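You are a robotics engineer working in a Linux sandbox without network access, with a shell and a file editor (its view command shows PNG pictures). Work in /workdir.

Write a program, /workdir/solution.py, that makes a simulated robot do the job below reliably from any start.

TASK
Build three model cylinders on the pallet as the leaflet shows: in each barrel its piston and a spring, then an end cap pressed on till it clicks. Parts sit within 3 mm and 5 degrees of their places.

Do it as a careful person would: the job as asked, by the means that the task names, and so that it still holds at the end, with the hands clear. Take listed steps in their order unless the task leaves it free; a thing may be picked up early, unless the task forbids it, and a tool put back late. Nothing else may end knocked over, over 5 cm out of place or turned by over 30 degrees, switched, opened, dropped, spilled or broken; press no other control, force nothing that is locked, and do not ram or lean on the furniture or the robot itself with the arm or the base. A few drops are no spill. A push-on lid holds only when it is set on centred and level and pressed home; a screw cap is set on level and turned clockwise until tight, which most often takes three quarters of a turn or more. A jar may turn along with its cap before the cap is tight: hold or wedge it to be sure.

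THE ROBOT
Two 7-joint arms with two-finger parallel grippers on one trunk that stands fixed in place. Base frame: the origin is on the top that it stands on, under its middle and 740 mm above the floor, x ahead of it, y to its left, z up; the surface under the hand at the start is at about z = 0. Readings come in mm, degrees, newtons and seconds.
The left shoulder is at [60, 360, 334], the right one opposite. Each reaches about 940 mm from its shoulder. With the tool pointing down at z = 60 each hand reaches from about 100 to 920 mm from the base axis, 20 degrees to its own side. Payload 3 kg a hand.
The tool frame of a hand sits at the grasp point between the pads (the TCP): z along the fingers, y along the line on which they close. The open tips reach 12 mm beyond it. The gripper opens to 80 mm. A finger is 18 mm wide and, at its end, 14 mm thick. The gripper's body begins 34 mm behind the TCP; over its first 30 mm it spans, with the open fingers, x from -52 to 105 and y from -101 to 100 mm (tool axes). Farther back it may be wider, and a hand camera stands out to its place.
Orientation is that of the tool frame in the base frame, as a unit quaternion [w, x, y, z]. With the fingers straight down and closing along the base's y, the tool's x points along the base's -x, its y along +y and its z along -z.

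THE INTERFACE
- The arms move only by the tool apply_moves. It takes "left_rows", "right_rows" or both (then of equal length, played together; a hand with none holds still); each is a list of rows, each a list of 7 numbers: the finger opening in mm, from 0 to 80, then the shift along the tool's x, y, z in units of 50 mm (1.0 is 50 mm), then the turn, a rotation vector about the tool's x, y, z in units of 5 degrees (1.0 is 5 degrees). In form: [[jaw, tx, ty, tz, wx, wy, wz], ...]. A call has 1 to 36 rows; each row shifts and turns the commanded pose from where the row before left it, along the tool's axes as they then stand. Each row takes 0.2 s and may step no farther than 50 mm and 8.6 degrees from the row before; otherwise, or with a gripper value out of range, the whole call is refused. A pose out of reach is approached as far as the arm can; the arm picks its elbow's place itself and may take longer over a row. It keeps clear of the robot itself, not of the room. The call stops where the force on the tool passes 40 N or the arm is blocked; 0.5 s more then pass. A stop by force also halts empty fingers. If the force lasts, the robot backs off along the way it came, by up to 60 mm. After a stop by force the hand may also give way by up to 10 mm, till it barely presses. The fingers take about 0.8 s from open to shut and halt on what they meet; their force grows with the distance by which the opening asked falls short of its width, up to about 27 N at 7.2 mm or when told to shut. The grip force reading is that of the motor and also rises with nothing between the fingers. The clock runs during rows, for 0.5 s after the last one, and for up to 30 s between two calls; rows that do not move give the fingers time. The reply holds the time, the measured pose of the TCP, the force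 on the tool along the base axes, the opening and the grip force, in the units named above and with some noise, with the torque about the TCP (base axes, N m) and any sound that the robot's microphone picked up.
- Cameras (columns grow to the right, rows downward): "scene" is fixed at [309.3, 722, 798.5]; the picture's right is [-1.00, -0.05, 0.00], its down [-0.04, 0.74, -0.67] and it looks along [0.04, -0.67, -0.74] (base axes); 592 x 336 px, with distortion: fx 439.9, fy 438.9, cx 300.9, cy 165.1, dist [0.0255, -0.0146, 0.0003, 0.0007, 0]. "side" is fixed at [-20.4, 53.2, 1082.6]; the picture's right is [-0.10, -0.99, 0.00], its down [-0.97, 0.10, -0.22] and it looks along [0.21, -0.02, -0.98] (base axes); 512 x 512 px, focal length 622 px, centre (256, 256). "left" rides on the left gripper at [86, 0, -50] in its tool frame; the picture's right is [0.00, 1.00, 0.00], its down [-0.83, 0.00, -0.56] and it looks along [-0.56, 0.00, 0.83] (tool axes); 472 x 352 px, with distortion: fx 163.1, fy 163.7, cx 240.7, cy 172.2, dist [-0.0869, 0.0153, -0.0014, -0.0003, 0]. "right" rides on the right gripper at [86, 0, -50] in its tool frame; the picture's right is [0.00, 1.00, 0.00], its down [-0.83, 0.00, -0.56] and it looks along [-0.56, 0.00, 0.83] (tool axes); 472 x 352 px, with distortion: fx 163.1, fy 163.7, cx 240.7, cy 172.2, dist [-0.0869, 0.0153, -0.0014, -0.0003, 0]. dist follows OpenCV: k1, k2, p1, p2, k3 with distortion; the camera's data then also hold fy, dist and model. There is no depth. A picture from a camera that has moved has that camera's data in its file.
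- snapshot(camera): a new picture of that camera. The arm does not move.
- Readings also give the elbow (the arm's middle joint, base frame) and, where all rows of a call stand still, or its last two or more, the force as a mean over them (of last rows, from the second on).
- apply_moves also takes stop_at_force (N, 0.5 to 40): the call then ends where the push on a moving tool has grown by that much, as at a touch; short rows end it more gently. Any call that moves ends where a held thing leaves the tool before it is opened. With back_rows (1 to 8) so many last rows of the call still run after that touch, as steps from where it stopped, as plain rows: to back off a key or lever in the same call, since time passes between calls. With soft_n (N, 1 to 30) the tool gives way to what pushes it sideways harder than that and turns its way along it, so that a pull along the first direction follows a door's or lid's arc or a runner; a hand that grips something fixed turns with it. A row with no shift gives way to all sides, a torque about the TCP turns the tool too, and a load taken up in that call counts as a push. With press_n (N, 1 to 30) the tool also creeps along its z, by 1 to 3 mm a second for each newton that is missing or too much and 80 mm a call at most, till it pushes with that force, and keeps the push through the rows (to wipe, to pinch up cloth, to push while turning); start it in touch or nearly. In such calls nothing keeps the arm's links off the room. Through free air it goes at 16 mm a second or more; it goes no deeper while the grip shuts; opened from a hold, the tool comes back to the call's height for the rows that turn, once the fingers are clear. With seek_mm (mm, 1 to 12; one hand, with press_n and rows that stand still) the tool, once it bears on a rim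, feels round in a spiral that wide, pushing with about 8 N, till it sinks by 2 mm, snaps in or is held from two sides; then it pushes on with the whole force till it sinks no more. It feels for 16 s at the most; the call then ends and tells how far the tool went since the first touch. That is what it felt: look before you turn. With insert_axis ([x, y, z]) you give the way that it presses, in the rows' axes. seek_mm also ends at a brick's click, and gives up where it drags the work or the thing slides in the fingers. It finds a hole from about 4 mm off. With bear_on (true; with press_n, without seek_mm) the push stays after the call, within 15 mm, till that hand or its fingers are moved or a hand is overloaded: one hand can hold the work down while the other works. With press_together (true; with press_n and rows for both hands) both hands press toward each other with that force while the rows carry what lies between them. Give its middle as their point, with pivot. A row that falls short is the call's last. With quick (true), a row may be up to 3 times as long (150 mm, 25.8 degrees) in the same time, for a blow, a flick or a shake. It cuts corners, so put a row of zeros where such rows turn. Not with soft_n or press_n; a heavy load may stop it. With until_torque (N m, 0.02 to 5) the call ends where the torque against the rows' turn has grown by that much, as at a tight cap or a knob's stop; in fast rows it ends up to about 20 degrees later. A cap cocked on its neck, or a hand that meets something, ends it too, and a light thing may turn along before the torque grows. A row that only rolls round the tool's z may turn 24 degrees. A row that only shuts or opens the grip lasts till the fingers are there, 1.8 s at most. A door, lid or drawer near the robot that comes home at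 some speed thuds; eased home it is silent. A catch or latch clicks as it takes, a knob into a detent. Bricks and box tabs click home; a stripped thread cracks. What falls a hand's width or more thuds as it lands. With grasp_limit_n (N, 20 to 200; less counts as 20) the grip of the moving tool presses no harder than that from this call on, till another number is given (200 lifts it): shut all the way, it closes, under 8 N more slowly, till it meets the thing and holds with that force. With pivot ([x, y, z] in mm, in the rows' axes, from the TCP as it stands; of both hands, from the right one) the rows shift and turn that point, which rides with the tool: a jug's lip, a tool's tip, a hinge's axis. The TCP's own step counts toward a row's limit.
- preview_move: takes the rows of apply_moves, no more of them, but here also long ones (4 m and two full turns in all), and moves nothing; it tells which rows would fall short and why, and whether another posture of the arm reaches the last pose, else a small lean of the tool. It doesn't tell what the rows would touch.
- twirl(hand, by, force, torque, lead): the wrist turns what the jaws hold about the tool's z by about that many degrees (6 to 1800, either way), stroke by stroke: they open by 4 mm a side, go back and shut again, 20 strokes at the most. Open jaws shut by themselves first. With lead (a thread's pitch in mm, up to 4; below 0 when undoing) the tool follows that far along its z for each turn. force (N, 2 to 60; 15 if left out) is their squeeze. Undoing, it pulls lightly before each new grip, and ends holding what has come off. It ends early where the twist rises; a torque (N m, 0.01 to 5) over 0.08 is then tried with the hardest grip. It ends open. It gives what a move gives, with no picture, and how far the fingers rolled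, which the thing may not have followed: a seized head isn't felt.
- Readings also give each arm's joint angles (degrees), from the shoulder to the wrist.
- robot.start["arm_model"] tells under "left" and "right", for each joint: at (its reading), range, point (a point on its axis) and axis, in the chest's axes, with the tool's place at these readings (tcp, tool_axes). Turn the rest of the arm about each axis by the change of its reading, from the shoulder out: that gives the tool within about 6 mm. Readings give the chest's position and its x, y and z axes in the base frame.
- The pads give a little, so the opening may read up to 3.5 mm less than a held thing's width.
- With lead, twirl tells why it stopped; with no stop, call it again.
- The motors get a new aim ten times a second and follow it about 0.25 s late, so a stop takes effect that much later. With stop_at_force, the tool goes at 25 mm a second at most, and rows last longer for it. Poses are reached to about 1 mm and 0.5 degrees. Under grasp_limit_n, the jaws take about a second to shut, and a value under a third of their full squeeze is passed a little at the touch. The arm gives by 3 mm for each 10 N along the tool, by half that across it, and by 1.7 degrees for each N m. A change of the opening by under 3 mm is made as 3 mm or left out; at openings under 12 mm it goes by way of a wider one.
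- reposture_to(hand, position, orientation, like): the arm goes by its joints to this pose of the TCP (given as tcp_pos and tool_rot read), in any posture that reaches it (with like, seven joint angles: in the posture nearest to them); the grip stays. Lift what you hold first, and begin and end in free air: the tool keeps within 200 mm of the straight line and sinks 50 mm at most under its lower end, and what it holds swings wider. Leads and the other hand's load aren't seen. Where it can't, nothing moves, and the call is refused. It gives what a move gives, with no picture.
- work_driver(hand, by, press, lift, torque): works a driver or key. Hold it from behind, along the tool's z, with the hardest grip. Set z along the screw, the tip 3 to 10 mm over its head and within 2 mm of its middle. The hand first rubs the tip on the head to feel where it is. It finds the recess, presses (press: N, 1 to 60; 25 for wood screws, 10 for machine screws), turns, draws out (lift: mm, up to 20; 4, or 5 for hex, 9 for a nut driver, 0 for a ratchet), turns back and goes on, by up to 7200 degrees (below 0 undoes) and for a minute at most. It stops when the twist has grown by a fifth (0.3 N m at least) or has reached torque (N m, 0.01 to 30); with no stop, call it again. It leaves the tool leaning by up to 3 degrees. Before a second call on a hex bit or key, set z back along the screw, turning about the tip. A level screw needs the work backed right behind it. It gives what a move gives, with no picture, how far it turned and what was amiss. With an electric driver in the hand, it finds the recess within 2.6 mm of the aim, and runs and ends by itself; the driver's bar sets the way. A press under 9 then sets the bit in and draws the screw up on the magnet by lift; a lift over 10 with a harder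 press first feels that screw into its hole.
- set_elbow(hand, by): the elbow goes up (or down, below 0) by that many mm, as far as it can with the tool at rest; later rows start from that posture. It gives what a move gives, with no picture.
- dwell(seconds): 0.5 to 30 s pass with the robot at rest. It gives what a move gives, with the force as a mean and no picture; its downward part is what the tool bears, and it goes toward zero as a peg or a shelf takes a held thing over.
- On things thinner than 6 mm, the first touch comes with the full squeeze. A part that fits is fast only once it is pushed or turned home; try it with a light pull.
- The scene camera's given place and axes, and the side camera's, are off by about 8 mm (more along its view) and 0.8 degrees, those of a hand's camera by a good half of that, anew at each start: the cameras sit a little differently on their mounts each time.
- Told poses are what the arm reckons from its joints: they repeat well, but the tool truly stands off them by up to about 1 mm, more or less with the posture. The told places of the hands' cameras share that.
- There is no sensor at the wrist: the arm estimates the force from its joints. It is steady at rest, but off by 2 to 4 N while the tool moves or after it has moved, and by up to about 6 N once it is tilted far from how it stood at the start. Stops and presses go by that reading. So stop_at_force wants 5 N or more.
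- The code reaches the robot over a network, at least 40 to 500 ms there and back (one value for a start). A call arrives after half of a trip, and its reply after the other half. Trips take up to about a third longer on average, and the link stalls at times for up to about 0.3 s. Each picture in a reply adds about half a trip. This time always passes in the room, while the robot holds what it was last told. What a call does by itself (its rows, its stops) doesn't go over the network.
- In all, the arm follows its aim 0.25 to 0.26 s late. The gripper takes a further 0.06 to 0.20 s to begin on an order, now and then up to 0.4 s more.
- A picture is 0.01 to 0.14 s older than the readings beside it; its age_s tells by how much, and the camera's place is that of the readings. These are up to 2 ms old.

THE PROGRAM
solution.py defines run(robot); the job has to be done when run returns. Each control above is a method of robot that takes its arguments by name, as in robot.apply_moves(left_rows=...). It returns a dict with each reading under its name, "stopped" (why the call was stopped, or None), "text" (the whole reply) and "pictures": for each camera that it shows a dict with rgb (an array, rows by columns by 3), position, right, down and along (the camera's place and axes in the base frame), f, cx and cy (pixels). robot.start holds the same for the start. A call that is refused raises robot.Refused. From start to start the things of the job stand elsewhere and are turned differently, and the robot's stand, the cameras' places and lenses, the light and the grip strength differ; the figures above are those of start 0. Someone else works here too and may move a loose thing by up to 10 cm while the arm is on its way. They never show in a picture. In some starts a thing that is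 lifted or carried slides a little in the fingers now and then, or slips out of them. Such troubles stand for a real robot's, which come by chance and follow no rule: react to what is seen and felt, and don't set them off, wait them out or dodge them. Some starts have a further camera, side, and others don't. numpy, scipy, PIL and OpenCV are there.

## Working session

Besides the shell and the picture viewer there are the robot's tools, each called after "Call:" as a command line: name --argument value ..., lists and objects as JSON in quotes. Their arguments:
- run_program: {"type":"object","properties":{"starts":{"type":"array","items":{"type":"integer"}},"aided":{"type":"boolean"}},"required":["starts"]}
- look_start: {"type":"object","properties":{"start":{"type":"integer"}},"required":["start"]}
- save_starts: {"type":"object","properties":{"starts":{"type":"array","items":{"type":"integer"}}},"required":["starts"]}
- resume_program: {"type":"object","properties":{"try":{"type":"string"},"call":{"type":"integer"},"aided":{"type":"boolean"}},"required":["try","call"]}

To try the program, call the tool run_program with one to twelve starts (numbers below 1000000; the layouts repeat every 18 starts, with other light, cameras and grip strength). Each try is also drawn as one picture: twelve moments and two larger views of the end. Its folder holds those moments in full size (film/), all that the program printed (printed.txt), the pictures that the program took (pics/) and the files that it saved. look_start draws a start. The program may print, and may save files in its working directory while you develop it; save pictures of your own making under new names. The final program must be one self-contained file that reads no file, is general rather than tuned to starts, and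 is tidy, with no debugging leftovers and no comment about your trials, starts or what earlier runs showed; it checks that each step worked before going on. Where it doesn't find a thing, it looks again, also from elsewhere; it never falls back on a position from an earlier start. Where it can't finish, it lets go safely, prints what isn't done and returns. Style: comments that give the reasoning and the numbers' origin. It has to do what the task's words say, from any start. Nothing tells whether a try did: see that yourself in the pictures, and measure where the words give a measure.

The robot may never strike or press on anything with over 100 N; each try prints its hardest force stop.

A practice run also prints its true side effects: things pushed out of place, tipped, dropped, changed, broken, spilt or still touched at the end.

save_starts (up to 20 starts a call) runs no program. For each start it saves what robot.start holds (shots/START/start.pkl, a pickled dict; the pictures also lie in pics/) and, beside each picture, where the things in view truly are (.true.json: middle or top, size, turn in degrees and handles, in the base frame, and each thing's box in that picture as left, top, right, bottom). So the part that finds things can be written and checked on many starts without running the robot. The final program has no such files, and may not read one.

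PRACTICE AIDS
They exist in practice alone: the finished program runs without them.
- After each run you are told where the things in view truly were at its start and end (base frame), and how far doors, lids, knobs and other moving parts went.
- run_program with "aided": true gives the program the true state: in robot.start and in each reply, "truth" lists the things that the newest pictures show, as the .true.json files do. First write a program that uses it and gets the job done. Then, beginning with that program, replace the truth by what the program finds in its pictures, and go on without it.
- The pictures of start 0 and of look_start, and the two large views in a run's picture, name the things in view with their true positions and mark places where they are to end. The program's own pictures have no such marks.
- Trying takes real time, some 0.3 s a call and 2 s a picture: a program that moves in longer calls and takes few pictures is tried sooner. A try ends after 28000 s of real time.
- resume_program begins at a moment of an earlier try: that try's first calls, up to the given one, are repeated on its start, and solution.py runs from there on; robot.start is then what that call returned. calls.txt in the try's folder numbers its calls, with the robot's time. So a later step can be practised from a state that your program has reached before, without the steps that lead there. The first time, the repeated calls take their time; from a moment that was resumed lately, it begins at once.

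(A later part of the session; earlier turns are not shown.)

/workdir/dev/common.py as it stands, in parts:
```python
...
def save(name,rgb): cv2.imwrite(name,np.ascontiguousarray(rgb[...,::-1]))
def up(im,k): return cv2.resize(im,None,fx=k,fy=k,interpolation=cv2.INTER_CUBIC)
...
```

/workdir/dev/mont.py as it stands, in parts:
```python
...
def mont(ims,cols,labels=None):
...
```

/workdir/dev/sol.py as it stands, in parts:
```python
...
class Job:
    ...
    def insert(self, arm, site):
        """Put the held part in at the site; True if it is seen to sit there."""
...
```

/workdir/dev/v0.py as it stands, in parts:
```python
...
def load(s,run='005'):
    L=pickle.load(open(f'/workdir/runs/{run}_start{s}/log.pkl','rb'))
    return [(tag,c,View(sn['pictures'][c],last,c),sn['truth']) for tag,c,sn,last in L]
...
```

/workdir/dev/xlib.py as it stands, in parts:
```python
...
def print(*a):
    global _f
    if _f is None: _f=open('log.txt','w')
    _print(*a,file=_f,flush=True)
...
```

```bash
cd /workdir && cat src/50_job.py src/90_log.py src/91_aided.py
```

```text
# --------------------------------------------------------------------------
# The job
# --------------------------------------------------------------------------

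Grasp = namedtuple("Grasp", "arm pose jaw")

TOUCH = 7.0         # N; the force reading wanders by up to 4 N
SPARE = 7.0         # room between each open pad and the part
PITCHES = (0, 8, -8, 15, -15, 22, -22, 29, -29, 36, 42, 48, 53)


class Trouble(Exception):
    """Something that trying again won't mend."""


class Job:

    def __init__(self, robot):
        self.robot = robot
        self.arms = [Arm(robot, "left"), Arm(robot, "right")]
        self.room = Room(self.arms)

    # ---- getting about

    def ready_pose(self, arm):
        """High over the arm's own side, well above the leaflet."""
        return Pose(flat(arm.shoulder) + [380, 0, 370], 0.0, 0.0)

    def park(self, arm):
        """Stand the arm up over its own foot, out of the other's way."""
        if not arm.parked:
            high = Pose(flat(arm.shoulder) + [230, 50 * arm.side, 720], 12.0 * arm.side, -30.0)
            arm.parked = arm.follow([self.room.risen(arm.pose, 150),
                                     self.room.risen(arm.pose, 370),
                                     self.ready_pose(arm), high], step=48)

    def use(self, arm):
        for other in self.arms:
            if other is not arm:
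                self.park(other)
        if arm.parked:
            arm.follow([self.ready_pose(arm)], step=48)

    def travel(self, arm, goal):
        self.use(arm)
        path = self.room.route(arm, goal)
        return path is not None and arm.follow(path)

    # ---- the first look

    def sweep(self, arm):
        """Six pictures of the arm's half of the table, from over the leaflet's height."""
        self.use(arm)
        views = []
        for x, y, yaw in ((385, 420, 0), (290, 440, 15), (260, 230, -30),
                          (385, 220, 0), (385, 20, -10), (220, 50, -25)):
            pose = aimed((x, y * arm.side, 300), yaw * arm.side, 15)
            arm.follow([self.room.risen(arm.pose, pose.pos[2]), pose])
            views.append(arm.look())
        return views

    def calibrate(self, arm, pallet):
        """Picture the pallet from several sides to learn how the camera sits."""
        top = pallet.origin + PALLET_TOP * UP
        views = []
        for yaw, pitch, back, height in ((0, 0, 60, 150), (-60, 0, 50, 130),
                                         (-35, 28, 15, 160), (0, 30, 10, 170),
                                         (60, 0, 50, 130), (35, -10, 60, 130),
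                                         (0, 0, 40, 110)):
            yaw = yaw * arm.side + arm.azimuth(top) * 0.7
            camera = top + turn_by(UP * yaw) @ [-back, 0, height]
            if self.travel(arm, aimed(camera, yaw, pitch)):
                views.append(arm.look())
        arm.lens_fix, arm.pallet = fit_camera(views, pallet)

    def survey(self):
        for arm in self.arms:
            arm.follow([arm.pose.at_height(max(370, arm.pos[2]))])
        views = [view for arm in self.arms for view in self.sweep(arm)]
        pallet, leaflet = find_pallet(views), find_leaflet(views)
        self.room.fixtures = np.vstack([pallet_balls(pallet), leaflet_balls(leaflet)])
        self.room.loose = find_parts(views, self.room)
        for arm in reversed(self.arms):
            self.calibrate(arm, pallet)
        self.room.loose = find_parts(views, self.room)

    # ---- choosing how to take and to put

    def grasp_pose(self, part, yaw, pitch):
        """The fingertips end as high over the foot as they do at pitch 0.

        A pitched finger's lowest corner lies ahead of the TCP, so the TCP
        keeps back to bring that corner to the part's middle.
        """
        ahead = 11 * np.sin(np.radians(pitch)) ** 2 * np.sign(pitch)
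        height = part.shape.grip - 12 + tip_depth(pitch)
        return Pose(part.foot + turn_by(UP * yaw) @ [ahead, 0, height], yaw, pitch)

    def options(self, arm, poses, jaw, obstacles, held=None):
        """(cost, pose) for those poses that the hand fits into, cheapest first."""
        rated = []
        for pose, cost in poses:
            room = min(clearance(pose.backed(by), jaw, obstacles, held) for by in (0, 25, 70))
            if room >= CLEAR:
                twist = abs(pose.yaw - arm.azimuth(pose.pos) * 0.7)
                rated.append((cost + (ROOMY - room) / 8 + twist / 150, pose))
        rated.sort(key=lambda entry: entry[0])
        found = []
        for cost, pose in rated:
            strain = max(self.room.strain(arm, pose.backed(by)) for by in (0, 70))
            if strain < 1:
                found.append((cost + strain, pose))
            if len(found) == 6:
                break
        return sorted(found, key=lambda entry: entry[0])

    def grasps(self, part, arms, pitches):
        """(cost, Grasp) for the ways to take the part, cheapest first."""
        obstacles, jaw = self.room.obstacles(but=[part]), part.shape.width + 2 * SPARE
        found = []
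        for arm, pitch in product(arms, pitches):
            offered = sum(grasp.arm is arm for _, grasp in found)
            if arm.radius(part.foot) < 850 and offered < 12:
                poses = [(self.grasp_pose(part, yaw, pitch), abs(pitch) / 40)
                         for turn in range(0, 360, 10)
                         for yaw in arm.windings(turn, part.foot)]
                effort = arm.radius(part.foot) / 600 + 0.3 * arm.parked
                found += [(cost + effort, Grasp(arm, pose, jaw))
                          for cost, pose in self.options(arm, poses, jaw, obstacles)]
        return sorted(found, key=lambda entry: entry[0])

    def confirmed(self, grasps):
        """The first of the grasps that the robot's own check passes."""
        for _, grasp in grasps[:12]:
            self.use(grasp.arm)
            grasp.arm.jaw = grasp.jaw
            path = self.room.route(grasp.arm, grasp.pose.backed(70))
            if path is not None and grasp.arm.allows(path + [grasp.pose]):
                return grasp
        return None

    def seat(self, arm, site, shape):
        """Where the foot of this shape belongs at the site."""
        return arm.pallet.place([*site.offset, SEAT[shape]])

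    def insertions(self, arm, site, shape):
        """(cost, pose) for putting a part of this shape in, fingers straight down."""
        foot = self.seat(arm, site, shape)
        # A spring is let go above its seat, when the tips are at the rim.
        pos = flat(foot) + UP * max(foot[2] + shape.grip, 92 if shape is not BARREL else 0)
        poses = [(Pose(pos, yaw, 0.0), 0) for turn in range(0, 360, 15)
                 for yaw in arm.windings(turn + arm.pallet.yaw, pos)]
        return self.options(arm, poses, shape.width + 10, self.room.obstacles(but=site.parts))

    def overhead(self, arm, point, pose, heights):
        """Bring the camera straight above the point, turned as at `pose`.

        From there a wrong idea of heights doesn't shift what is measured.
        """
        for height in heights:
            above = aimed(flat(point), pose.yaw, pose.pitch).at_height(height)
            path = self.room.route(arm, above)
            if path is not None and self.room.strain(arm, above) < 1 and arm.allows(path):
                return arm.follow(path)
        return self.travel(arm, pose.backed(90))

    # ---- taking

    def track(self, part, views):
        """Update the part from the views; how far it was off, or None if gone."""
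        seen = sight_part(views, part)
        if seen is None:
            self.room.loose.remove(part)
            return None
        shift = seen.foot - part.foot
        part.foot, part.axis = seen.foot, seen.axis
        return shift

    def pick(self, part, grasp):
        """Take the part; False if it wasn't where or as it was thought to be."""
        arm, pose, arm.jaw = grasp
        views = []
        # The tips stop 8 mm over the part for a last look before they go round it.
        over = (part.hull()[:, 2].max() + 8 - pose.pos[2] + tip_depth(pose.pitch))
        over /= np.cos(np.radians(pose.pitch))
        for stage in ("above", "near", "round"):
            if stage == "above":
                arrived = self.overhead(arm, part.foot, pose, (75, 110, 150, 190))
            elif stage == "near":
                arrived = (self.travel(arm, pose.backed(70))
                           and arm.follow([pose.backed(over)], step=20))
            else:
                arrived = arm.slide([pose.pos - arm.pos], 3, stop_at_force=TOUCH)
            views.append(arm.look())
            shift = self.track(part, views)
            if shift is None or np.linalg.norm(shift) > (4 if stage == "above" else 2.5) or not arrived:
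                return False
            pose = pose.shifted(flat(shift))
        arm.take(part)
        arm.open_to(0)
        if not arm.holds():
            arm.held = None
            arm.open_to(grasp.jaw)
            return False
        self.room.loose.remove(part)
        arm.held = sight_held(arm.look(), arm.held)
        return True

    def dropped(self, arm):
        """True if the part has left the hand; it will have to be searched for."""
        if arm.holds():
            return False
        self.last_lost = arm.carried().foot
        arm.held = None
        self.robot.dwell(seconds=2)
        note("EVENT dropped at", self.last_lost, [(t["name"], t["centre"], t["tilt"]) for t in arm.look().truth if np.linalg.norm(flat(t["centre"] - self.last_lost)) < 100])
        return True

    # ---- putting

    def release(self, arm):
        part = arm.carried()
        arm.open_to(part.shape.width + 10)
        arm.held = None
        arm.follow([arm.pose.backed(60)], step=20)
        return part

    def put_down(self, arm, site):
        """Stand the held part on a free spot from where it can be built in."""
        held, start = arm.held, arm.pose
        obstacles = self.room.obstacles()
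        spots = lattice((140, -420, 0), (320, 0, 0), (0, 840, 0), spacing=20)
        spots = spots[np.linalg.norm(spots - flat(start.pos), axis=1).argsort()]
        builders = [other for other in self.arms if self.insertions(other, site, held.shape)]
        pitch = np.degrees(np.arctan2(held.axis[0], -held.axis[2]))
        for spot in spots:
            gaps = np.linalg.norm(obstacles[:, :2] - spot[:2], axis=1) - obstacles[:, 3]
            if gaps.min() < 60 or not any(370 < b.radius(spot) < 700 for b in builders):
                continue
            poses = [(arm.placing(spot, yaw, pitch), 0) for turn in range(0, 360, 20)
                     for yaw in arm.windings(turn, spot)]
            puts = self.options(arm, poses, held.shape.width + 10, obstacles, held)
            if not puts or not self.grasps(Part(held.kind, spot), builders, (0,)):
                continue
            pose = puts[0][1]
            path = self.room.route(arm, pose.shifted(40 * UP))
            if path is None or not arm.allows(path + [pose]):
                continue
            arm.follow(path + [pose.shifted(14 * UP)])
            if not self.dropped(arm):
                arm.slide([-16 * UP], 2, stop_at_force=TOUCH)
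                self.release(arm)
                self.room.loose.append(Part(held.kind, spot))
            return
        raise Trouble(f"no free spot for the {held.kind}")

    def insert(self, arm, site):
        """Put the held part in at the site; True if it is seen to sit there."""
        shape = arm.held.shape
        pose = self.insertions(arm, site, shape)[0][1]
        seat = self.seat(arm, site, shape)
        for _ in range(4):
            self.overhead(arm, seat, pose, (150, 190))
            if self.dropped(arm):
                return False
            view = arm.look()
            seat = flat(sight_site(view, site, seat)) + SEAT[shape] * UP
            arm.held = sight_held(view, arm.held)
            # The foot waits 8 mm over the highest thing that it could meet.
            entry = max([PALLET_TOP] + [part.hull()[:, 2].max() for part in site.parts])
            hover = arm.placing(flat(seat) + (entry + 8) * UP, pose.yaw, 0.0)
            arm.follow([hover.at_height(max(arm.pos[2], hover.pos[2])), hover], step=25)
            if self.dropped(arm):
                return False
            arm.held = sight_held(arm.look(), arm.held)
            hover = arm.placing(flat(seat) + (entry + 6) * UP, pose.yaw, 0.0)
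            arm.line_up(hover.pos)
            if self.dropped(arm):
                return False
            if self.lower(arm, seat):
                break
            arm.slide([(hover.pos[2] + 10 - arm.pos[2]) * UP], 10)
            if self.dropped(arm):
                return False
        else:
            self.put_down(arm, site)
            return False
        part = Part(self.release(arm).kind, seat)
        site.parts.append(part)
        self.overhead(arm, seat, pose, (110, 150))
        return sight_seated(arm.look(), site)

    def lower(self, arm, seat):
        """Lower the held part to its seat; False if it stops short."""
        shape = arm.held.shape
        # The fingertips must stay over the barrel's rim.
        floor = seat[2] - 2
        if shape in (PISTON, SPRING):
            rim = SEAT[BARREL] + 32
            floor = max(floor, arm.carried().foot[2] - (arm.pos[2] - 12 - rim - 1))
        drop = arm.carried().foot[2] - floor
        arm.slide([-drop * UP], 2, stop_at_force=TOUCH)
        short = arm.carried().foot[2] - max(floor, seat[2])
        note("lower", shape.name, "short", short, arm.reply["stopped"])
        if shape is not CAP:
            return short < 3
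        if short > 8:
            return False
        arm.play([[arm.jaw, 0, 0, 0, 0, 0, 0]] * 8, press_n=25)
        note("press", arm.carried().foot, arm.read("force"), "snap" in arm.reply["text"])
        return "snap" in arm.reply["text"]

    # ---- one step, and all of them

    def search(self):
        views = [view for arm in self.arms for view in self.sweep(arm)]
        self.room.loose = find_parts(views, self.room)

    def install(self, site, kind):
        for _ in range(10):
            parts = [part for part in self.room.loose if part.kind == kind and part.standing]
            if not parts:
                self.search()
                parts = [part for part in self.room.loose if part.kind == kind and part.standing]
                if not parts:
                    return False
            builders = [arm for arm in self.arms if self.insertions(arm, site, SHAPE_OF[kind])]
            for arms, pitches in ((builders, (0,)), (self.arms, PITCHES)):
                offers = [(self.grasps(part, arms, pitches), part) for part in parts]
                offers = sorted((offer for offer in offers if offer[0]),
                                key=lambda offer: offer[0][0][0])
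                grasp = None
                for grasps, part in offers:
                    grasp = self.confirmed(grasps)
                    if grasp:
                        break
                if grasp:
                    break
            else:
                return False
            note("grasp", kind, part.foot, grasp.arm.name, grasp.pose.yaw, grasp.pose.pitch, len(pitches))
            if not self.pick(part, grasp):
                continue
            if grasp.pose.pitch != 0 or grasp.arm not in builders:
                self.put_down(grasp.arm, site)
            elif self.insert(grasp.arm, site):
                return True
        return False

    def build(self):
        self.survey()
        for layer in range(4):
            for site in self.room.sites:
                if len(site.parts) == layer and not self.install(site, site.kinds[layer]):
                    print("Could not put in the", site.kinds[layer])

    def finish(self):
        for arm in self.arms:
            self.park(arm)


def run(robot):
    job = Job(robot)
    job.build()
    job.finish()
# ---- practice only: logging
import pickle, sys, time, traceback
np.set_printoptions(suppress=True, precision=1, linewidth=200)
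LOG = []; _F = []; ARMS = []; NCALL = [0]; TRUTH = {}
def note(*a):
    if not _F: _F.append(open('log.txt', 'w'))
    print(f'[{NCALL[0]}]', *[round(x, 2) if isinstance(x, float) else x for x in a], file=_F[0], flush=True)
class Spy:
    def __init__(s, robot): s._r = robot; s.start = robot.start; s.Refused = robot.Refused; s.truth = robot.start.get('truth')
    def __getattr__(s, name):
        f = getattr(s._r, name)
        def call(**kw):
            r = f(**kw); NCALL[0] += 1
            if name == 'snapshot': s.truth = r.get('truth')
            if name == 'preview_move':
                if 'fall short' in r['text']: note('  preview', r['text'][:150])
            elif name != 'snapshot':
                h = 'left' if 'left_rows' in kw else 'right'
                heard = [l for l in r['text'].split('\n') if l.startswith('heard')]
                note('  ', name[:5], h[0], len(kw.get(h + '_rows', [])), r[h + '_tcp_pos'], 'F', r[h + '_force'], 'w', r[h + '_grip_width'], 'q', [int(q) for q in r[h + '_joint angles']], 't', r['time'], (r['stopped'] or '')[:110], heard or '')
                if heard and 'snap' not in heard[0] or r['stopped'] and 'as much as was asked' not in r['stopped']: note('EVENT', r['stopped'], heard)
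            return r
        return call
_look = Arm.look
def look(arm):
    v = _look(arm); v.truth = arm.robot.truth
    f = sys._getframe(1)
    tag = f.f_code.co_name + ':' + str(f.f_locals.get('stage', '')) + str(f.f_lineno)
    pic = dict(v.picture); pic['rgb'] = cv2.imencode('.png', np.ascontiguousarray(pic['rgb'][..., ::-1]))[1]
    held = arm.held and (arm.held.kind, arm.held.foot, arm.held.axis)
    part = f.f_locals.get('part'); site = f.f_locals.get('site')
    LOG.append(dict(tag=tag, call=NCALL[0], arm=arm.name, pic=pic, pos=arm.pos, rot=arm.rot, width=arm.read('grip_width'), truth=v.truth, held=held, fix=arm.lens_fix.copy(),
                    part=part and (part.kind, part.foot.copy(), part.axis.copy()), site=site and (site.offset, [(p.kind, p.foot.copy()) for p in site.parts])))
    v.index = len(LOG) - 1
    note('   look', v.index, tag)
    return v
Arm.look = look
_run = run
def run(robot):
    t = time.time()
    try: _run(Spy(robot))
    except Exception:
        note(traceback.format_exc()); print(traceback.format_exc()[-600:])
    finally:
        pickle.dump(LOG, open('log.pkl', 'wb')); note('real', time.time() - t, 'cpu', time.process_time())
# ---- practice only: truth in place of vision
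NAMES = {'red cylinder barrel': 'red barrel', 'black cylinder barrel': 'black barrel', 'silver cylinder barrel': 'silver barrel', 'brass rod piston': 'brass piston', 'nylon rod piston': 'nylon piston', 'return spring': 'spring', 'cylinder end cap': 'cap'}
def true_parts(truth):
    out = []
    for t in truth:
        if t['name'] in NAMES:
            p = Part(NAMES[t['name']], np.zeros(3)); a = np.radians(t['tilt']); p.axis = np.array([np.sin(a), 0, np.cos(a)])
            p.foot = np.array(t['centre']) - UP * p.height / 2; p.t = t; out.append(p)
    return out
def thing(views, name): return [t for v in views for t in v.truth if name in t['name']][0]
def find_pallet(views): t = thing(views, 'pallet'); return Frame(flat(t['centre']), t['yaw'] + 90.)
def find_leaflet(views):
    t = thing(views, 'leaflet'); f = Frame(flat(t['centre']), t['yaw'] + 90.); return Frame(f.place([-96.5, 0, 0]), f.yaw)
def fit_camera(views, pallet): return np.zeros(6), pallet
def find_parts(views, room):
    out = []
    for v in reversed(views):
        for p in true_parts(v.truth):
            if p.foot[2] < 30 and not any(np.linalg.norm(p.foot - q.foot) < 5 for q in out):
                p.foot[2] = 0; out.append(p)
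    note('parts', [(p.kind, p.foot[:2].tolist(), p.t['tilt']) for p in out])
    return out
def nearest(view, part): return min((p for p in true_parts(view.truth) if p.kind == part.kind), key=lambda p: np.linalg.norm(p.foot - part.foot), default=None)
def sight_part(views, part):
    p = nearest(views[-1], part)
    if p is None or np.linalg.norm(p.foot - part.foot) > 3: note('EVENT moved', part.kind, part.foot, p and p.t['centre'], 'tcp', views[-1].tool_pos)
    if p is None or np.linalg.norm(p.foot - part.foot) > 110 or not p.standing: return None
    p.foot[2] = 0
    return p
def sight_held(view, held):
    p = nearest(view, held.moved(view.tool_rot, view.tool_pos))
    if p is None: note('EVENT held unseen'); return held
    tilt = p.t['tilt']; fz = p.t['foot_top_z']; p.axis = UP
    p = p.moved(view.tool_rot.T, -view.tool_rot.T @ view.tool_pos)
    d = p.foot - held.foot
    if np.linalg.norm(d) > 1.6 or tilt > 1: note('EVENT slid', held.kind, d, 'tilt', tilt, fz); held = p
    return held
def sight_site(view, site, seat):
    if not site.parts: return seat
    p = nearest(view, [q for q in site.parts if q.shape is not SPRING][-1])
    return p.foot
def sight_seated(view, site):
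    p = nearest(view, site.parts[-1]); note('SEATED', p and (p.kind, p.foot - site.parts[-1].foot, p.t['tilt']))
    return True
```

```bash
cd /workdir && cat dev/build.py dev/common.py dev/mont.py dev/v0.py dev/L dev/plan_test.py; ls runs; du -sh runs; ls runs/012_start1 | head -20
```

```text
import sys,glob
parts=sorted(f for f in glob.glob('/workdir/src/*.py') if not f.split('/')[-1].startswith('9'))
src=''.join(open(f).read() for f in parts)
open('/workdir/dev/sol.py','w').write(src)
for extra in sys.argv[1:]:
    if extra!='-': src+='\n'+open(f'/workdir/src/{extra}.py').read()
if sys.argv[1:]: open('/workdir/solution.py','w').write(src.rstrip()+'\n')
import json,pickle,numpy as np,cv2
def truth(s):
    out={}
    for c in ['scene','side','left','right']:
        try: d=json.load(open(f'/workdir/shots/{s}/pics/000_{c}.true.json'))
        except FileNotFoundError: continue
        for t in d['things']:
            k=(t['name'],tuple(t['centre']))
            out.setdefault(k,dict(t,cams=[]))['cams'].append(c)
    return list(out.values())
def start(s): return pickle.load(open(f'/workdir/shots/{s}/start.pkl','rb'))
def save(name,rgb): cv2.imwrite(name,np.ascontiguousarray(rgb[...,::-1]))
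def up(im,k): return cv2.resize(im,None,fx=k,fy=k,interpolation=cv2.INTER_CUBIC)
def proj(cam,P):
    P=np.asarray(P,float)-np.asarray(cam['position'])
    x=P@np.asarray(cam['right']);y=P@np.asarray(cam['down']);z=P@np.asarray(cam['along'])
    x=x/z;y=y/z
    k1,k2,p1,p2,k3=cam.get('dist',[0]*5)
    r2=x*x+y*y;g=1+r2*(k1+r2*(k2+r2*k3))
    xd=x*g+2*p1*x*y+p2*(r2+2*x*x);yd=y*g+p1*(r2+2*y*y)+2*p2*x*y
    return np.stack([cam['f']*xd+cam['cx'],cam.get('fy',cam['f'])*yd+cam['cy']],-1)
import sys,pickle,numpy as np,cv2
sys.path.insert(0,'/workdir/dev')
from common import *
def mont(ims,cols,labels=None):
    h=max(i.shape[0] for i in ims);w=max(i.shape[1] for i in ims)
    rows=(len(ims)+cols-1)//cols
    M=np.zeros((rows*h,cols*w,3),np.uint8)
    for k,i in enumerate(ims):
        i=np.ascontiguousarray(i).copy()
        if labels: cv2.putText(i,str(labels[k]),(3,14),0,.45,(255,0,255),1)
        M[k//cols*h:k//cols*h+i.shape[0],k%cols*w:k%cols*w+i.shape[1]]=i
    return M
if __name__=='__main__':
    L=pickle.load(open(sys.argv[1]+'/log.pkl','rb'))
    sel=[l for l in L if len(sys.argv)<3 or sys.argv[2] in l[0]]
    save('/workdir/view/a.png',mont([l[2]['pictures'][l[1]]['rgb'] for l in sel],4,[l[0]+l[1] for l in sel]))
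import numpy as np, cv2, pickle
from scipy.spatial.transform import Rotation
from scipy.optimize import least_squares
from common import *
from xlib import q2R
np.set_printoptions(suppress=True,linewidth=200,precision=2)
def rv(w): return Rotation.from_rotvec(w).as_matrix()
class View:
    def __init__(s,pic,last=None,h=None):
        s.rgb=pic['rgb'];s.pic=pic
        s.img=cv2.GaussianBlur(np.sqrt(s.rgb.astype(np.float32)+8)*16,(0,0),.6)
        s.img=cv2.GaussianBlur(s.rgb.astype(np.float32),(0,0),.6)
        U,_,V=np.linalg.svd(np.array([pic['right'],pic['down'],pic['along']]).T)
        s.R0=U@V;s.C0=np.array(pic['position'],float);s.set(np.zeros(6));s.last=last;s.h=h
    def set(s,c): s.C=s.C0+s.R0@c[:3];s.R=s.R0@rv(np.radians(c[3:6]))
    def project(s,P):
        return proj(dict(s.pic,position=s.C,right=s.R[:,0],down=s.R[:,1],along=s.R[:,2]),P)
    def edges(s,P,T,reach,maxrow=225):
        uv=s.project(P);t=s.project(P+.2*T)-uv;t/=np.linalg.norm(t,axis=1)[:,None];n=np.c_[t[:,1],-t[:,0]]
        st=np.arange(-reach-1.5,reach+1.51,.5)
        prof=0
        for a in(-1,0,1):
            g=(uv[:,None]+a*t[:,None]+st[None,:,None]*n[:,None]).astype(np.float32)
            prof=prof+cv2.remap(s.img,g[...,0],g[...,1],cv2.INTER_CUBIC,borderMode=cv2.BORDER_REPLICATE)/3
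        d=np.linalg.norm(prof[:,2:]-prof[:,:-2],axis=2);st=st[1:-1]
        pk=(d[:,1:-1]>=d[:,:-2])&(d[:,1:-1]>d[:,2:])
        sc=np.where(pk,d[:,1:-1]**.5,0)*np.exp(-.5*(st[1:-1]/reach)**2*2)
        k=sc.argmax(1)+1;i=np.arange(len(P))
        a,b,c=d[i,k-1],d[i,k],d[i,k+1]
        off=st[k]+.25*(a-c)/np.minimum(a-2*b+c,-1e-6)
        ok=(sc.max(1)>0)&(uv[:,0]>4)&(uv[:,0]<s.rgb.shape[1]-5)&(uv[:,1]>4)&(uv[:,1]<maxrow)
        return uv+off[:,None]*n,n,np.where(ok,np.clip((b-4)/16,0,1),0)
def seg(a,b,n):
    a=np.array(a,float);b=np.array(b,float);t=np.linspace(0,1,n)[:,None];return a+(b-a)*t,np.tile((b-a)/np.linalg.norm(b-a),(n,1))
def pallet(d):
    W,D,px,py,r,sw,s0,s1=d
    S=[seg((D,-62),(D,62),30),seg((-D,-62),(-D,62),30),seg((-38,W),(38,W),20),seg((-38,-W),(38,-W),20),
       seg((s0,-21),(s0,21),14),seg((s1,-21),(s1,21),14),seg((-50.5,sw),(-47.5,sw),3),seg((-50.5,-sw),(-47.5,-sw),3)]
    a=np.linspace(0,2*np.pi,36,endpoint=False)
    for i in(-1,1):
        for j in(-1,1): S.append((np.c_[i*px+r*np.cos(a),j*py+r*np.sin(a)],np.c_[-np.sin(a),np.cos(a)]))
    P=np.vstack([s[0] for s in S]);T=np.vstack([s[1] for s in S])
    return np.c_[P,0*P[:,0]],np.c_[T,0*P[:,0]]
D0=np.array([80,55,29,53,19,24,-53,-45.])
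def load(s,run='005'):
    L=pickle.load(open(f'/workdir/runs/{run}_start{s}/log.pkl','rb'))
    return [(tag,c,View(sn['pictures'][c],last,c),sn['truth']) for tag,c,sn,last in L]
def place(P,q): return P@rv([0,0,np.radians(q[3])]).T+q[:3]
def calib(views,q,dims=D0,free=False,fixz=False):
    x=np.r_[np.zeros(6),q,dims]
    for reach in(9,6,4,2.5,2,2):
        P,T=pallet(x[10:]);obs=[]
        for v in views:
            v.set(x[:6]);obs.append(v.edges(place(P,x[6:10]),place(T,np.r_[0,0,0,x[9]]),reach))
        def res(y,raw=False):
            P=place(pallet(y[10:])[0],y[6:10]);out=[]
            for v,(e,n,w) in zip(views,obs):
                v.set(y[:6]);r=((v.project(P)-e)*n).sum(1);out.append(r[w>.5] if raw else r*w)
            if raw: return out
            return np.concatenate(out+[y[:3]/20,y[3:6]/2,(y[10:]-dims)*(.01 if free and reach<3 else 100),[(y[8]-q[2])*(30 if fixz else .3)]])
        x=least_squares(res,x,loss='cauchy',f_scale=reach/5,max_nfev=8).x
    return x,res(x,True)
if __name__=='__main__':
    for s in [0,1,2,7,13,16]:
        A=load(s);c=[t for l in A for t in l[3] if 'pallet' in t['name']][0]['centre']
        for h in('left','right'):
            V=[v for tag,cc,v,_ in A if tag=='calib' and cc==h]
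            x,r=calib(V,np.r_[c[:2],53.3,0],free=True,fixz=True)
            print(s,h,x[:6],x[6:10]-np.r_[c[:2],0,0],x[10:],np.array([np.median(np.abs(a)) for a in r]))
#!/bin/bash
# L rundir from to [width]
awk -F'[][]' -v a=$2 -v b=$3 '$2>=a && $2<=b' /workdir/runs/$1/log.txt | grep -v " look " | sed 's/stopped in row/STOP/; s/ (left hand)//; s/ (right hand)//; s/the force on the tool changed by as much as was asked.*/touch/; s/ hand would fall short//; s/   apply//; s/, / /g' | cut -c1-${4:-150}
import sys,time;sys.path.insert(0,'/workdir');sys.path.insert(0,'/workdir/dev')
from common import truth,start
import solution as S
from solution import *
S.note=lambda *a:None
PAL={0:(290,30),1:(290,30),2:(290,30),6:(240,80),7:(290,30),13:(290,30),16:(290,-20)}
for s in map(int,sys.argv[1:]):
    class R: start=start(s)
    class V: truth=truth(s)
    j=Job(R)
    try: pal=find_pallet([V])
    except IndexError:
        if s not in (0,6): print(s,'no pallet');continue
        pal=Frame(np.array([*PAL[s],0.]),0.)
    j.room.fixtures=np.vstack([pallet_balls(pal),leaflet_balls(find_leaflet([V]))]);j.room.loose=find_parts([V],j.room)
    for a in j.arms: a.pallet=pal
    t=time.time();out=[]
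    for layer in range(4):
        for site in j.room.sites:
            kind=site.kinds[layer];B=[a for a in j.arms if j.insertions(a,site,SHAPE_OF[kind])]
            for arms,pit in((B,(0,)),(j.arms,PITCHES)):
                o=[(j.grasps(p,arms,pit),p) for p in j.room.loose if p.kind==kind];o=sorted([x for x in o if x[0]],key=lambda x:x[0][0][0])
                if o: break
            if not o: out.append('NONE '+kind);continue
            g=o[0][0][0][1];p=o[0][1];j.room.loose.remove(p);site.parts.append(Part(kind,j.seat(j.arms[0],site,p.shape)))
            out.append(f"{''.join(b.name[0] for b in B)}:{g.arm.name[0]}{g.pose.yaw:.0f}"+(f'/{g.pose.pitch}RELAY{p.foot[:2]}' if len(pit)>1 else ''))
    print(s,' '.join(out),round(time.time()-t,1))
002_start1
003_start0
004_start0
005_start0
005_start1
005_start13
005_start16
005_start2
005_start7
006_start0
007_start0
008_start0
009_start0
010_start0
011_start2
011_start4
012_start1
012_start10
012_start11
012_start13
012_start2
012_start3
012_start4
012_start5
012_start6
012_start7
012_start8
012_start9
964M	runs
calls.txt
film
film.png
log.pkl
log.txt
pics
printed.txt
solution.py
```

```bash
cd /workdir && python3 -c "
import pickle,collections
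L=pickle.load(open('runs/012_start4/log.pkl','rb'))
print(len(L), collections.Counter(e['tag'] for e in L))
e=L[0]
print({k:(v if k!='rgb' else v.shape) for k,v in e['pic'].items()})
for t in e['truth'][:20]: print(t)
"
```

```text
126 Counter({'pick:above744': 15, 'pick:near744': 15, 'pick:round744': 15, 'pick:round756': 15, 'calibrate:623': 14, 'insert:816': 14, 'insert:825': 14, 'sweep:609': 12, 'insert:841': 12})
{'position': array([385.6, 420.7, 299.1]), 'right': array([1.5e-03, 1.0e+00, 9.0e-04]), 'down': array([ 0.9448, -0.0016,  0.3278]), 'along': array([ 3.278e-01,  4.000e-04, -9.448e-01]), 'f': 163.1, 'cx': 240.7, 'cy': 172.2, 'fy': 163.7, 'dist': array([-0.0869,  0.0153, -0.0014, -0.0003,  0.    ]), 'model': 'radial', 'age_s': 0.035, 'rgb': (214264,)}
{'name': 'red cylinder barrel', 'centre': [268.0, 186.0, 16.0], 'size': [36.0, 36.0, 32.0], 'yaw': -2.0, 'tilt': 0, 'foot_top_z': [0.0, 32.0]}
{'name': 'brass rod piston', 'centre': [414.0, 223.0, 22.0], 'size': [25.0, 25.0, 44.0], 'yaw': -113.0, 'tilt': 0, 'foot_top_z': [0.0, 44.0]}
{'name': 'return spring', 'centre': [211.0, 151.0, 9.0], 'size': [17.0, 17.0, 17.0], 'yaw': -17.0, 'tilt': 0, 'foot_top_z': [0.0, 17.0]}
{'name': 'black cylinder barrel', 'centre': [365.0, -239.0, 16.0], 'size': [36.0, 36.0, 32.0], 'yaw': 98.0, 'tilt': 0, 'foot_top_z': [0.0, 32.0]}
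{'name': 'nylon rod piston', 'centre': [198.0, -257.0, 22.0], 'size': [25.0, 25.0, 44.0], 'yaw': -67.0, 'tilt': 0, 'foot_top_z': [0.0, 44.0]}
{'name': 'return spring', 'centre': [208.0, 318.0, 9.0], 'size': [17.0, 17.0, 17.0], 'yaw': -68.0, 'tilt': 0, 'foot_top_z': [0.0, 17.0]}
{'name': 'silver cylinder barrel', 'centre': [436.0, -274.0, 16.0], 'size': [36.0, 36.0, 32.0], 'yaw': 70.0, 'tilt': 0, 'foot_top_z': [0.0, 32.0]}
{'name': 'brass rod piston', 'centre': [313.0, -190.0, 22.0], 'size': [25.0, 25.0, 44.0], 'yaw': 6.0, 'tilt': 0, 'foot_top_z': [0.0, 44.0]}
{'name': 'return spring', 'centre': [369.0, -146.0, 9.0], 'size': [17.0, 17.0, 17.0], 'yaw': 89.0, 'tilt': 0, 'foot_top_z': [0.0, 17.0]}
{'name': 'cylinder end cap', 'centre': [404.0, 111.0, 6.0], 'size': [36.0, 36.0, 12.0], 'yaw': 25.0, 'tilt': 0, 'foot_top_z': [0.0, 12.0]}
{'name': 'cylinder end cap', 'centre': [249.0, 478.0, 6.0], 'size': [36.0, 36.0, 12.0], 'yaw': -117.0, 'tilt': 0, 'foot_top_z': [0.0, 12.0]}
{'name': 'cylinder end cap', 'centre': [412.0, -34.0, 6.0], 'size': [36.0, 36.0, 12.0], 'yaw': -112.0, 'tilt': 0, 'foot_top_z': [0.0, 12.0]}
{'name': 'leaflet', 'centre': [573.0, 51.0, 133.0], 'size': [420.0, 193.0, 265.0], 'yaw': -92.0, 'tilt': 0, 'foot_top_z': [0.0, 265.0]}
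```

```bash
cd /workdir && cat > dev/ds.py <<'EOF'
import sys,pickle,numpy as np,cv2
sys.path.insert(0,'/workdir/dev')
from common import *
from mont import mont
def load(run):
    L=pickle.load(open(f'/workdir/runs/{run}/log.pkl','rb'))
    for i,e in enumerate(L): e['i']=i
    return L
def rgb(e):
    r=e['pic']['rgb']
    return r if r.ndim==3 else cv2.imdecode(r,1)[...,::-1].copy()
def pic(e): return dict(e['pic'],rgb=rgb(e))
if __name__=='__main__':
    L=load(sys.argv[1]);sel=sys.argv[2]
    if sel[0].isdigit():
        idx=[]
        for s in sel.split(','):
            a=s.split('-');idx+=list(range(int(a[0]),int(a[-1])+1))
        S=[L[i] for i in idx]
    else: S=[e for e in L if sel in e['tag']]
    k=float(sys.argv[4]) if len(sys.argv)>4 else 1
    save('/workdir/view/a.png',mont([up(rgb(e),k) for e in S[:16]],int(sys.argv[3]) if len(sys.argv)>3 else 4,[f"{e['i']} {e['tag']} {e['arm'][0]}" for e in S]))
EOF
python3 dev/ds.py 012_start4 sweep 4
```

```text
(no output)
```

View /workdir/view/a.png

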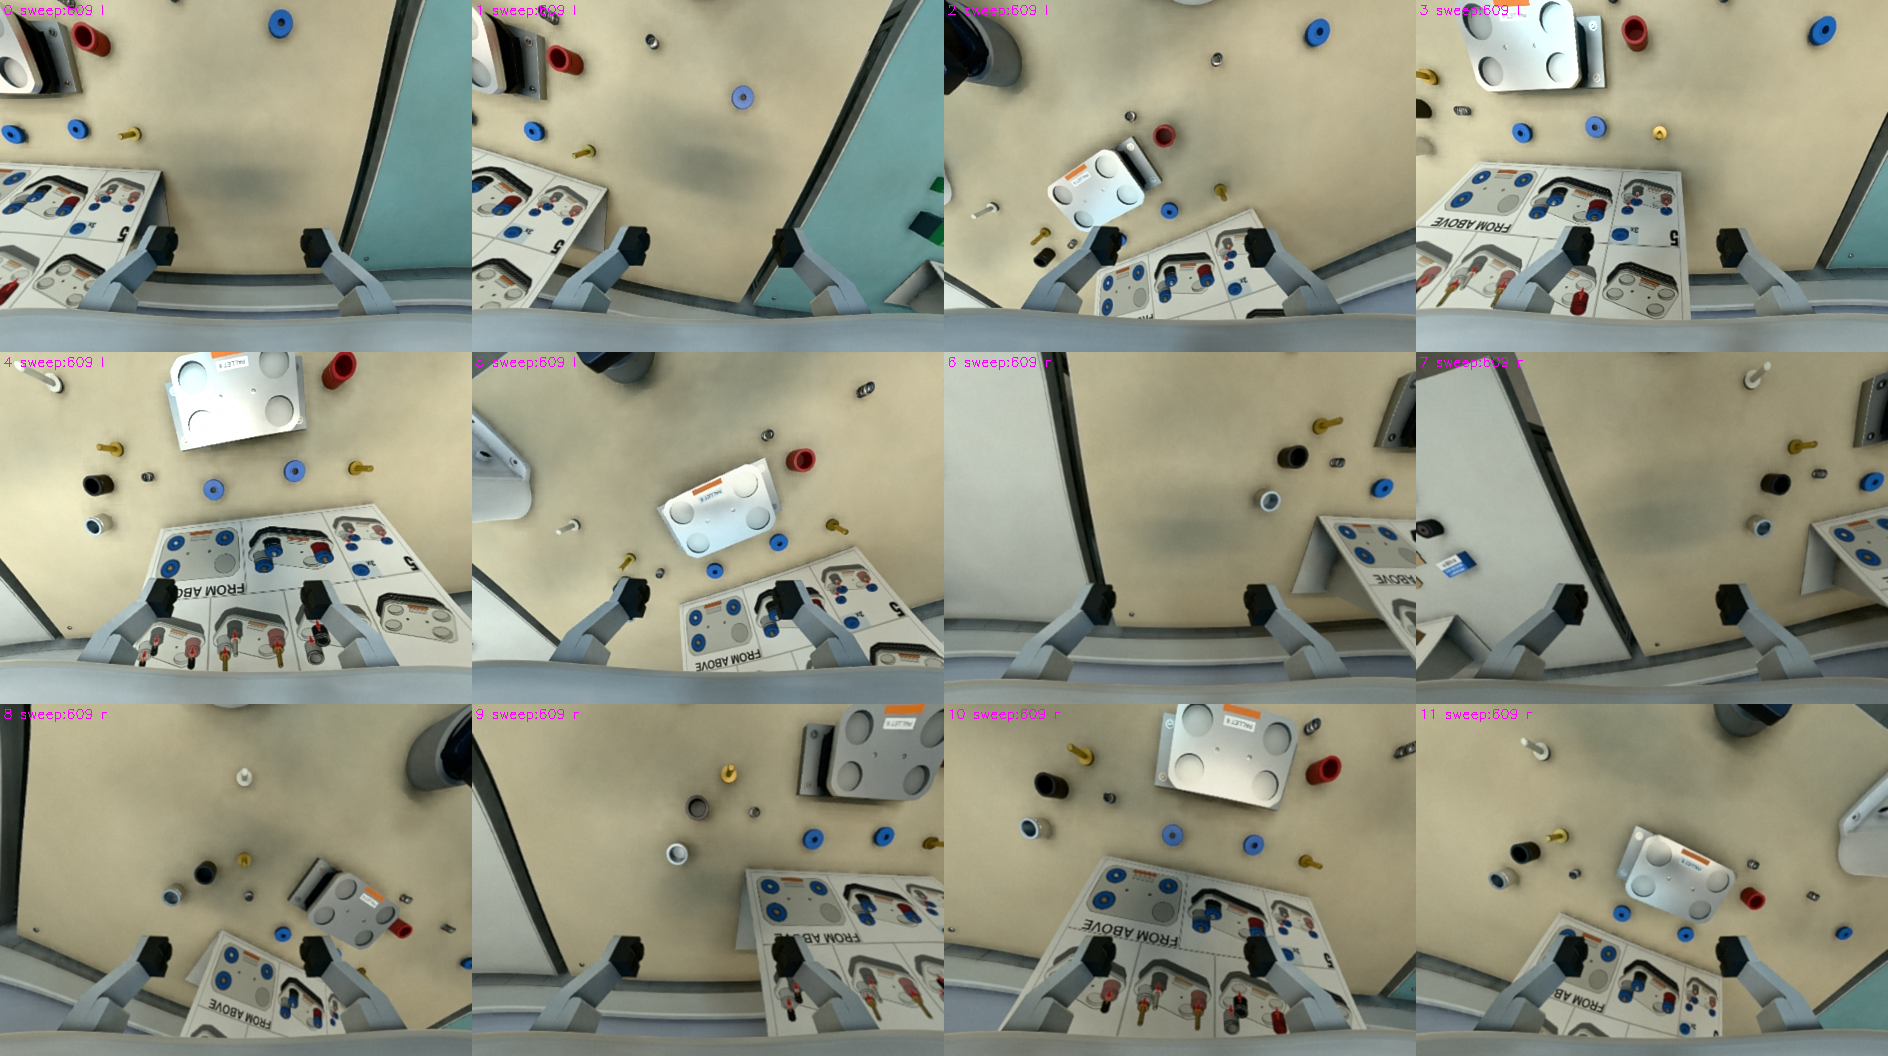

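```bash
cd /workdir && python3 - <<'EOF'
import sys;sys.path.insert(0,'dev')
from ds import *
L=load('012_start4')
print(' '.join(f"{e['i']}:{e['tag'][:10]}" + (e['held'][0] if e['held'] else '') for e in L[26:]))
EOF
python3 dev/ds.py 012_start4 26-32,47-53 4
```

```text
26:pick:above 27:pick:near7 28:pick:round 29:pick:roundred barrel 30:insert:816red barrel 31:insert:825red barrel 32:insert:841 33:pick:above 34:pick:near7 35:pick:round 36:pick:roundblack barrel 37:insert:816black barrel 38:insert:825black barrel 39:insert:841 40:pick:above 41:pick:near7 42:pick:round 43:pick:roundsilver barrel 44:insert:816silver barrel 45:insert:825silver barrel 46:insert:816silver barrel 47:insert:825silver barrel 48:insert:841 49:pick:above 50:pick:near7 51:pick:round 52:pick:roundbrass piston 53:insert:816brass piston 54:insert:825brass piston 55:insert:841 56:pick:above 57:pick:near7 58:pick:round 59:pick:roundnylon piston 60:insert:816nylon piston 61:insert:825nylon piston 62:insert:841 63:pick:above 64:pick:near7 65:pick:round 66:pick:roundbrass piston 67:insert:816brass piston 68:insert:825brass piston 69:insert:841 70:pick:above 71:pick:near7 72:pick:round 73:pick:roundspring 74:insert:816spring 75:insert:825spring 76:insert:841 77:pick:above 78:pick:near7 79:pick:round 80:pick:roundspring 81:insert:816spring 82:insert:825spring 83:insert:841 84:pick:above 85:pick:near7 86:pick:round 87:pick:roundspring 88:pick:above 89:pick:near7 90:pick:round 91:pick:roundspring 92:insert:816spring 93:insert:825spring 94:insert:841 95:pick:above 96:pick:near7 97:pick:round 98:pick:roundcap 99:insert:816cap 100:insert:825cap 101:insert:841 102:pick:above 103:pick:near7 104:pick:round 105:pick:roundcap 106:pick:above 107:pick:near7 108:pick:round 109:pick:roundcap 110:insert:816cap 111:insert:825cap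 112:insert:816cap 113:insert:825cap 114:insert:841 115:pick:above 116:pick:near7 117:pick:round 118:pick:roundcap 119:pick:above 120:pick:near7 121:pick:round 122:pick:roundcap 123:insert:816cap 124:insert:825cap 125:insert:841
```

View /workdir/view/a.png

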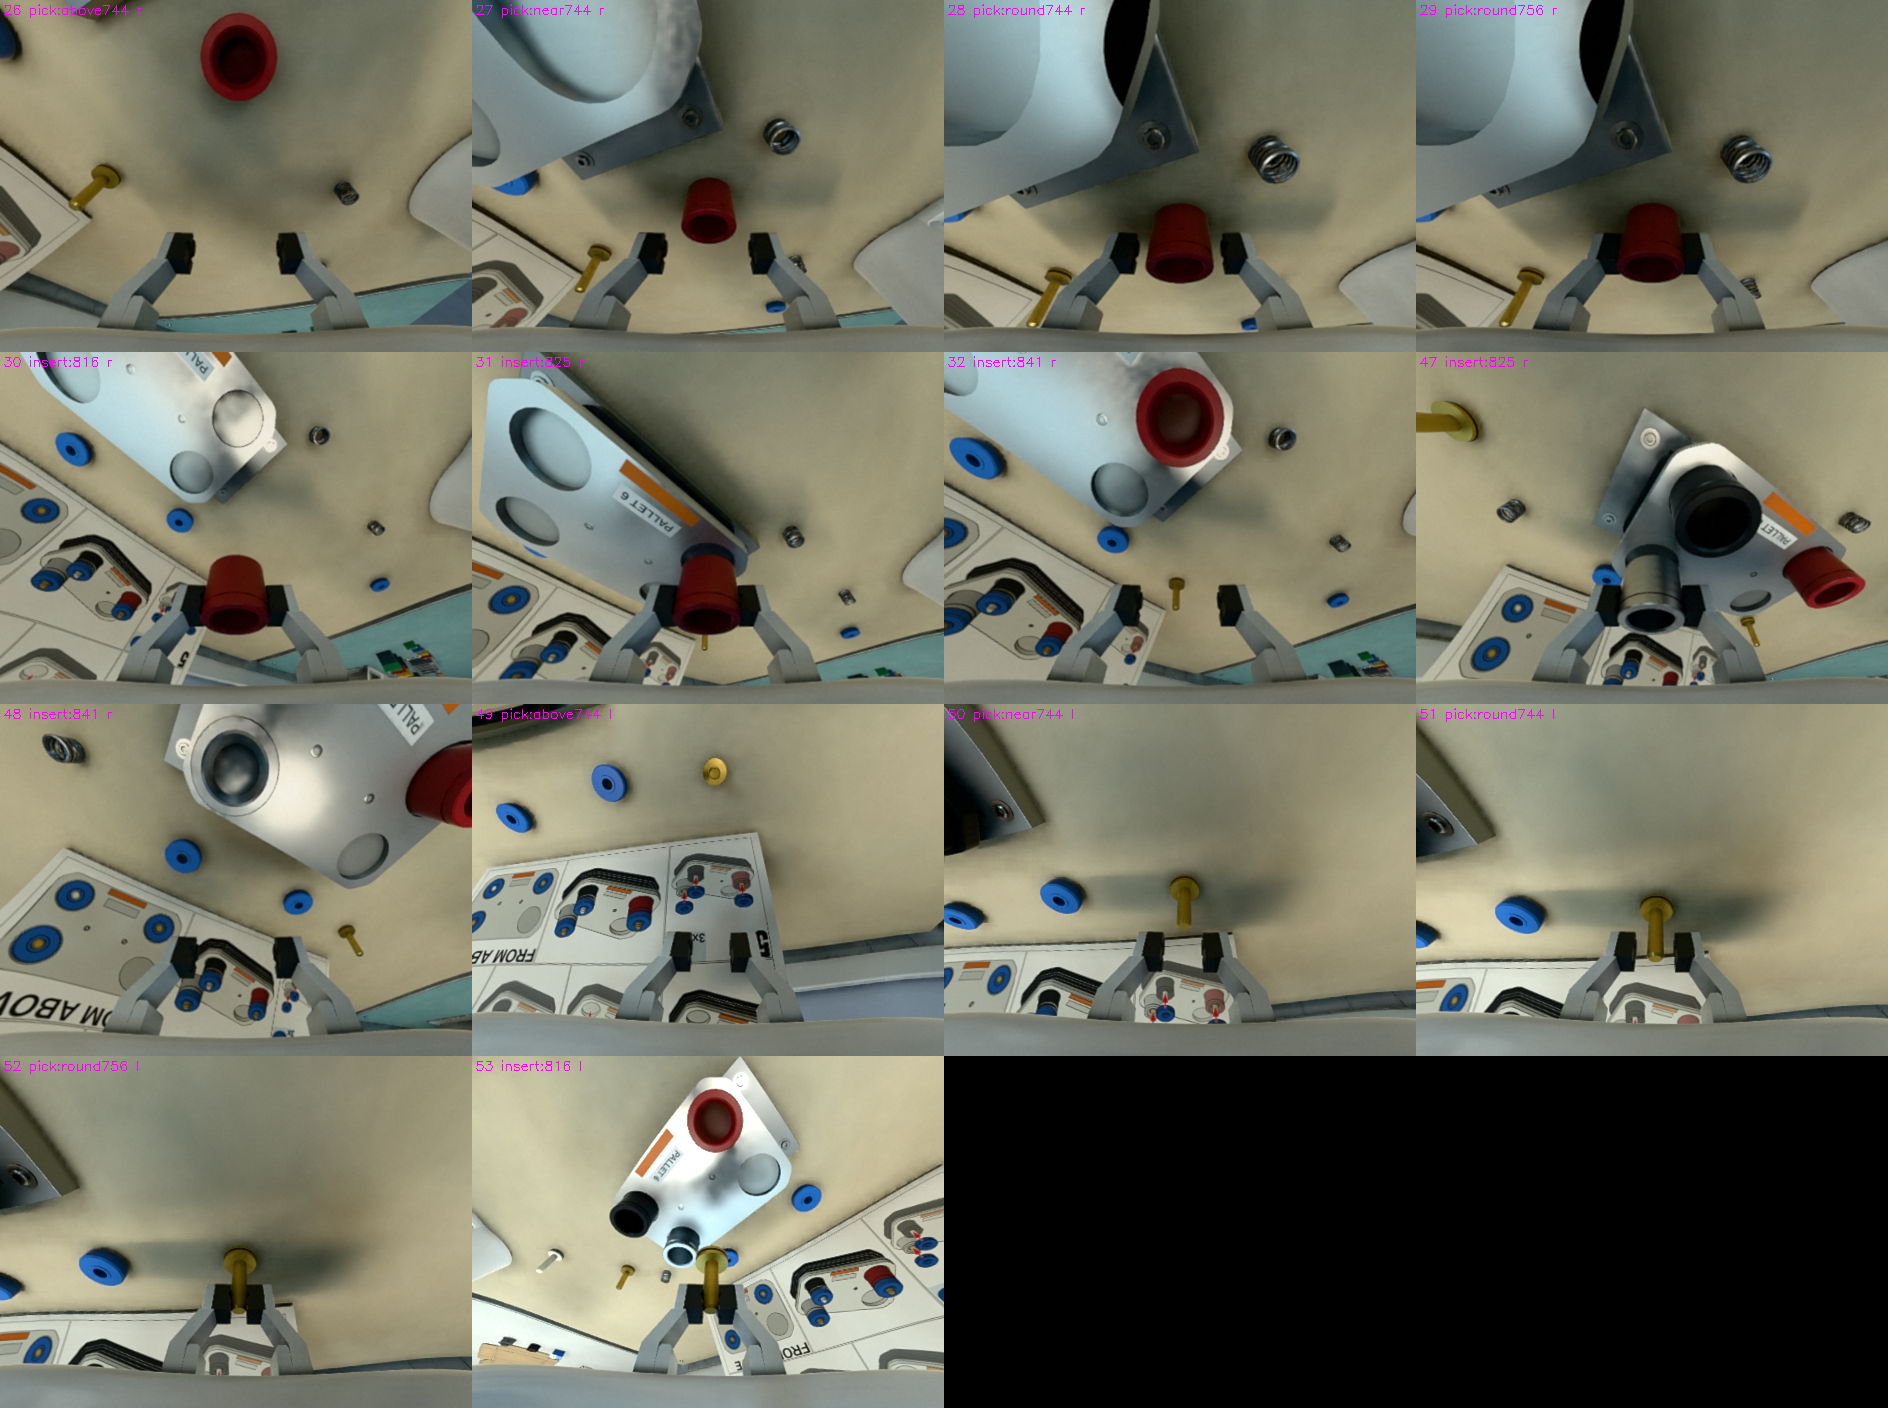

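```bash
cd /workdir && python3 - <<'EOF'
import sys;sys.path.insert(0,'dev')
from ds import *
L=load('012_start4')
ims=[];lab=[]
for i in [56,57,58,59,60,61,62,70,71,72,73,74,75,76,95,96,97,98,99,100,101]:
    e=L[i];im=rgb(e);t=e['tag']
    top = 'above' in t or '841' in t
    if '816' in t: c=np.vstack([im[20:100,180:300],im[205:285,180:300]])
    elif top: c=im[0:160,180:300]
    else: c=im[135:295,180:300]
    ims.append(up(c,2.25));lab.append(f'{i} {t}')
save('view/a.png',mont(ims,7,lab))
EOF
```

```text
(no output)
```

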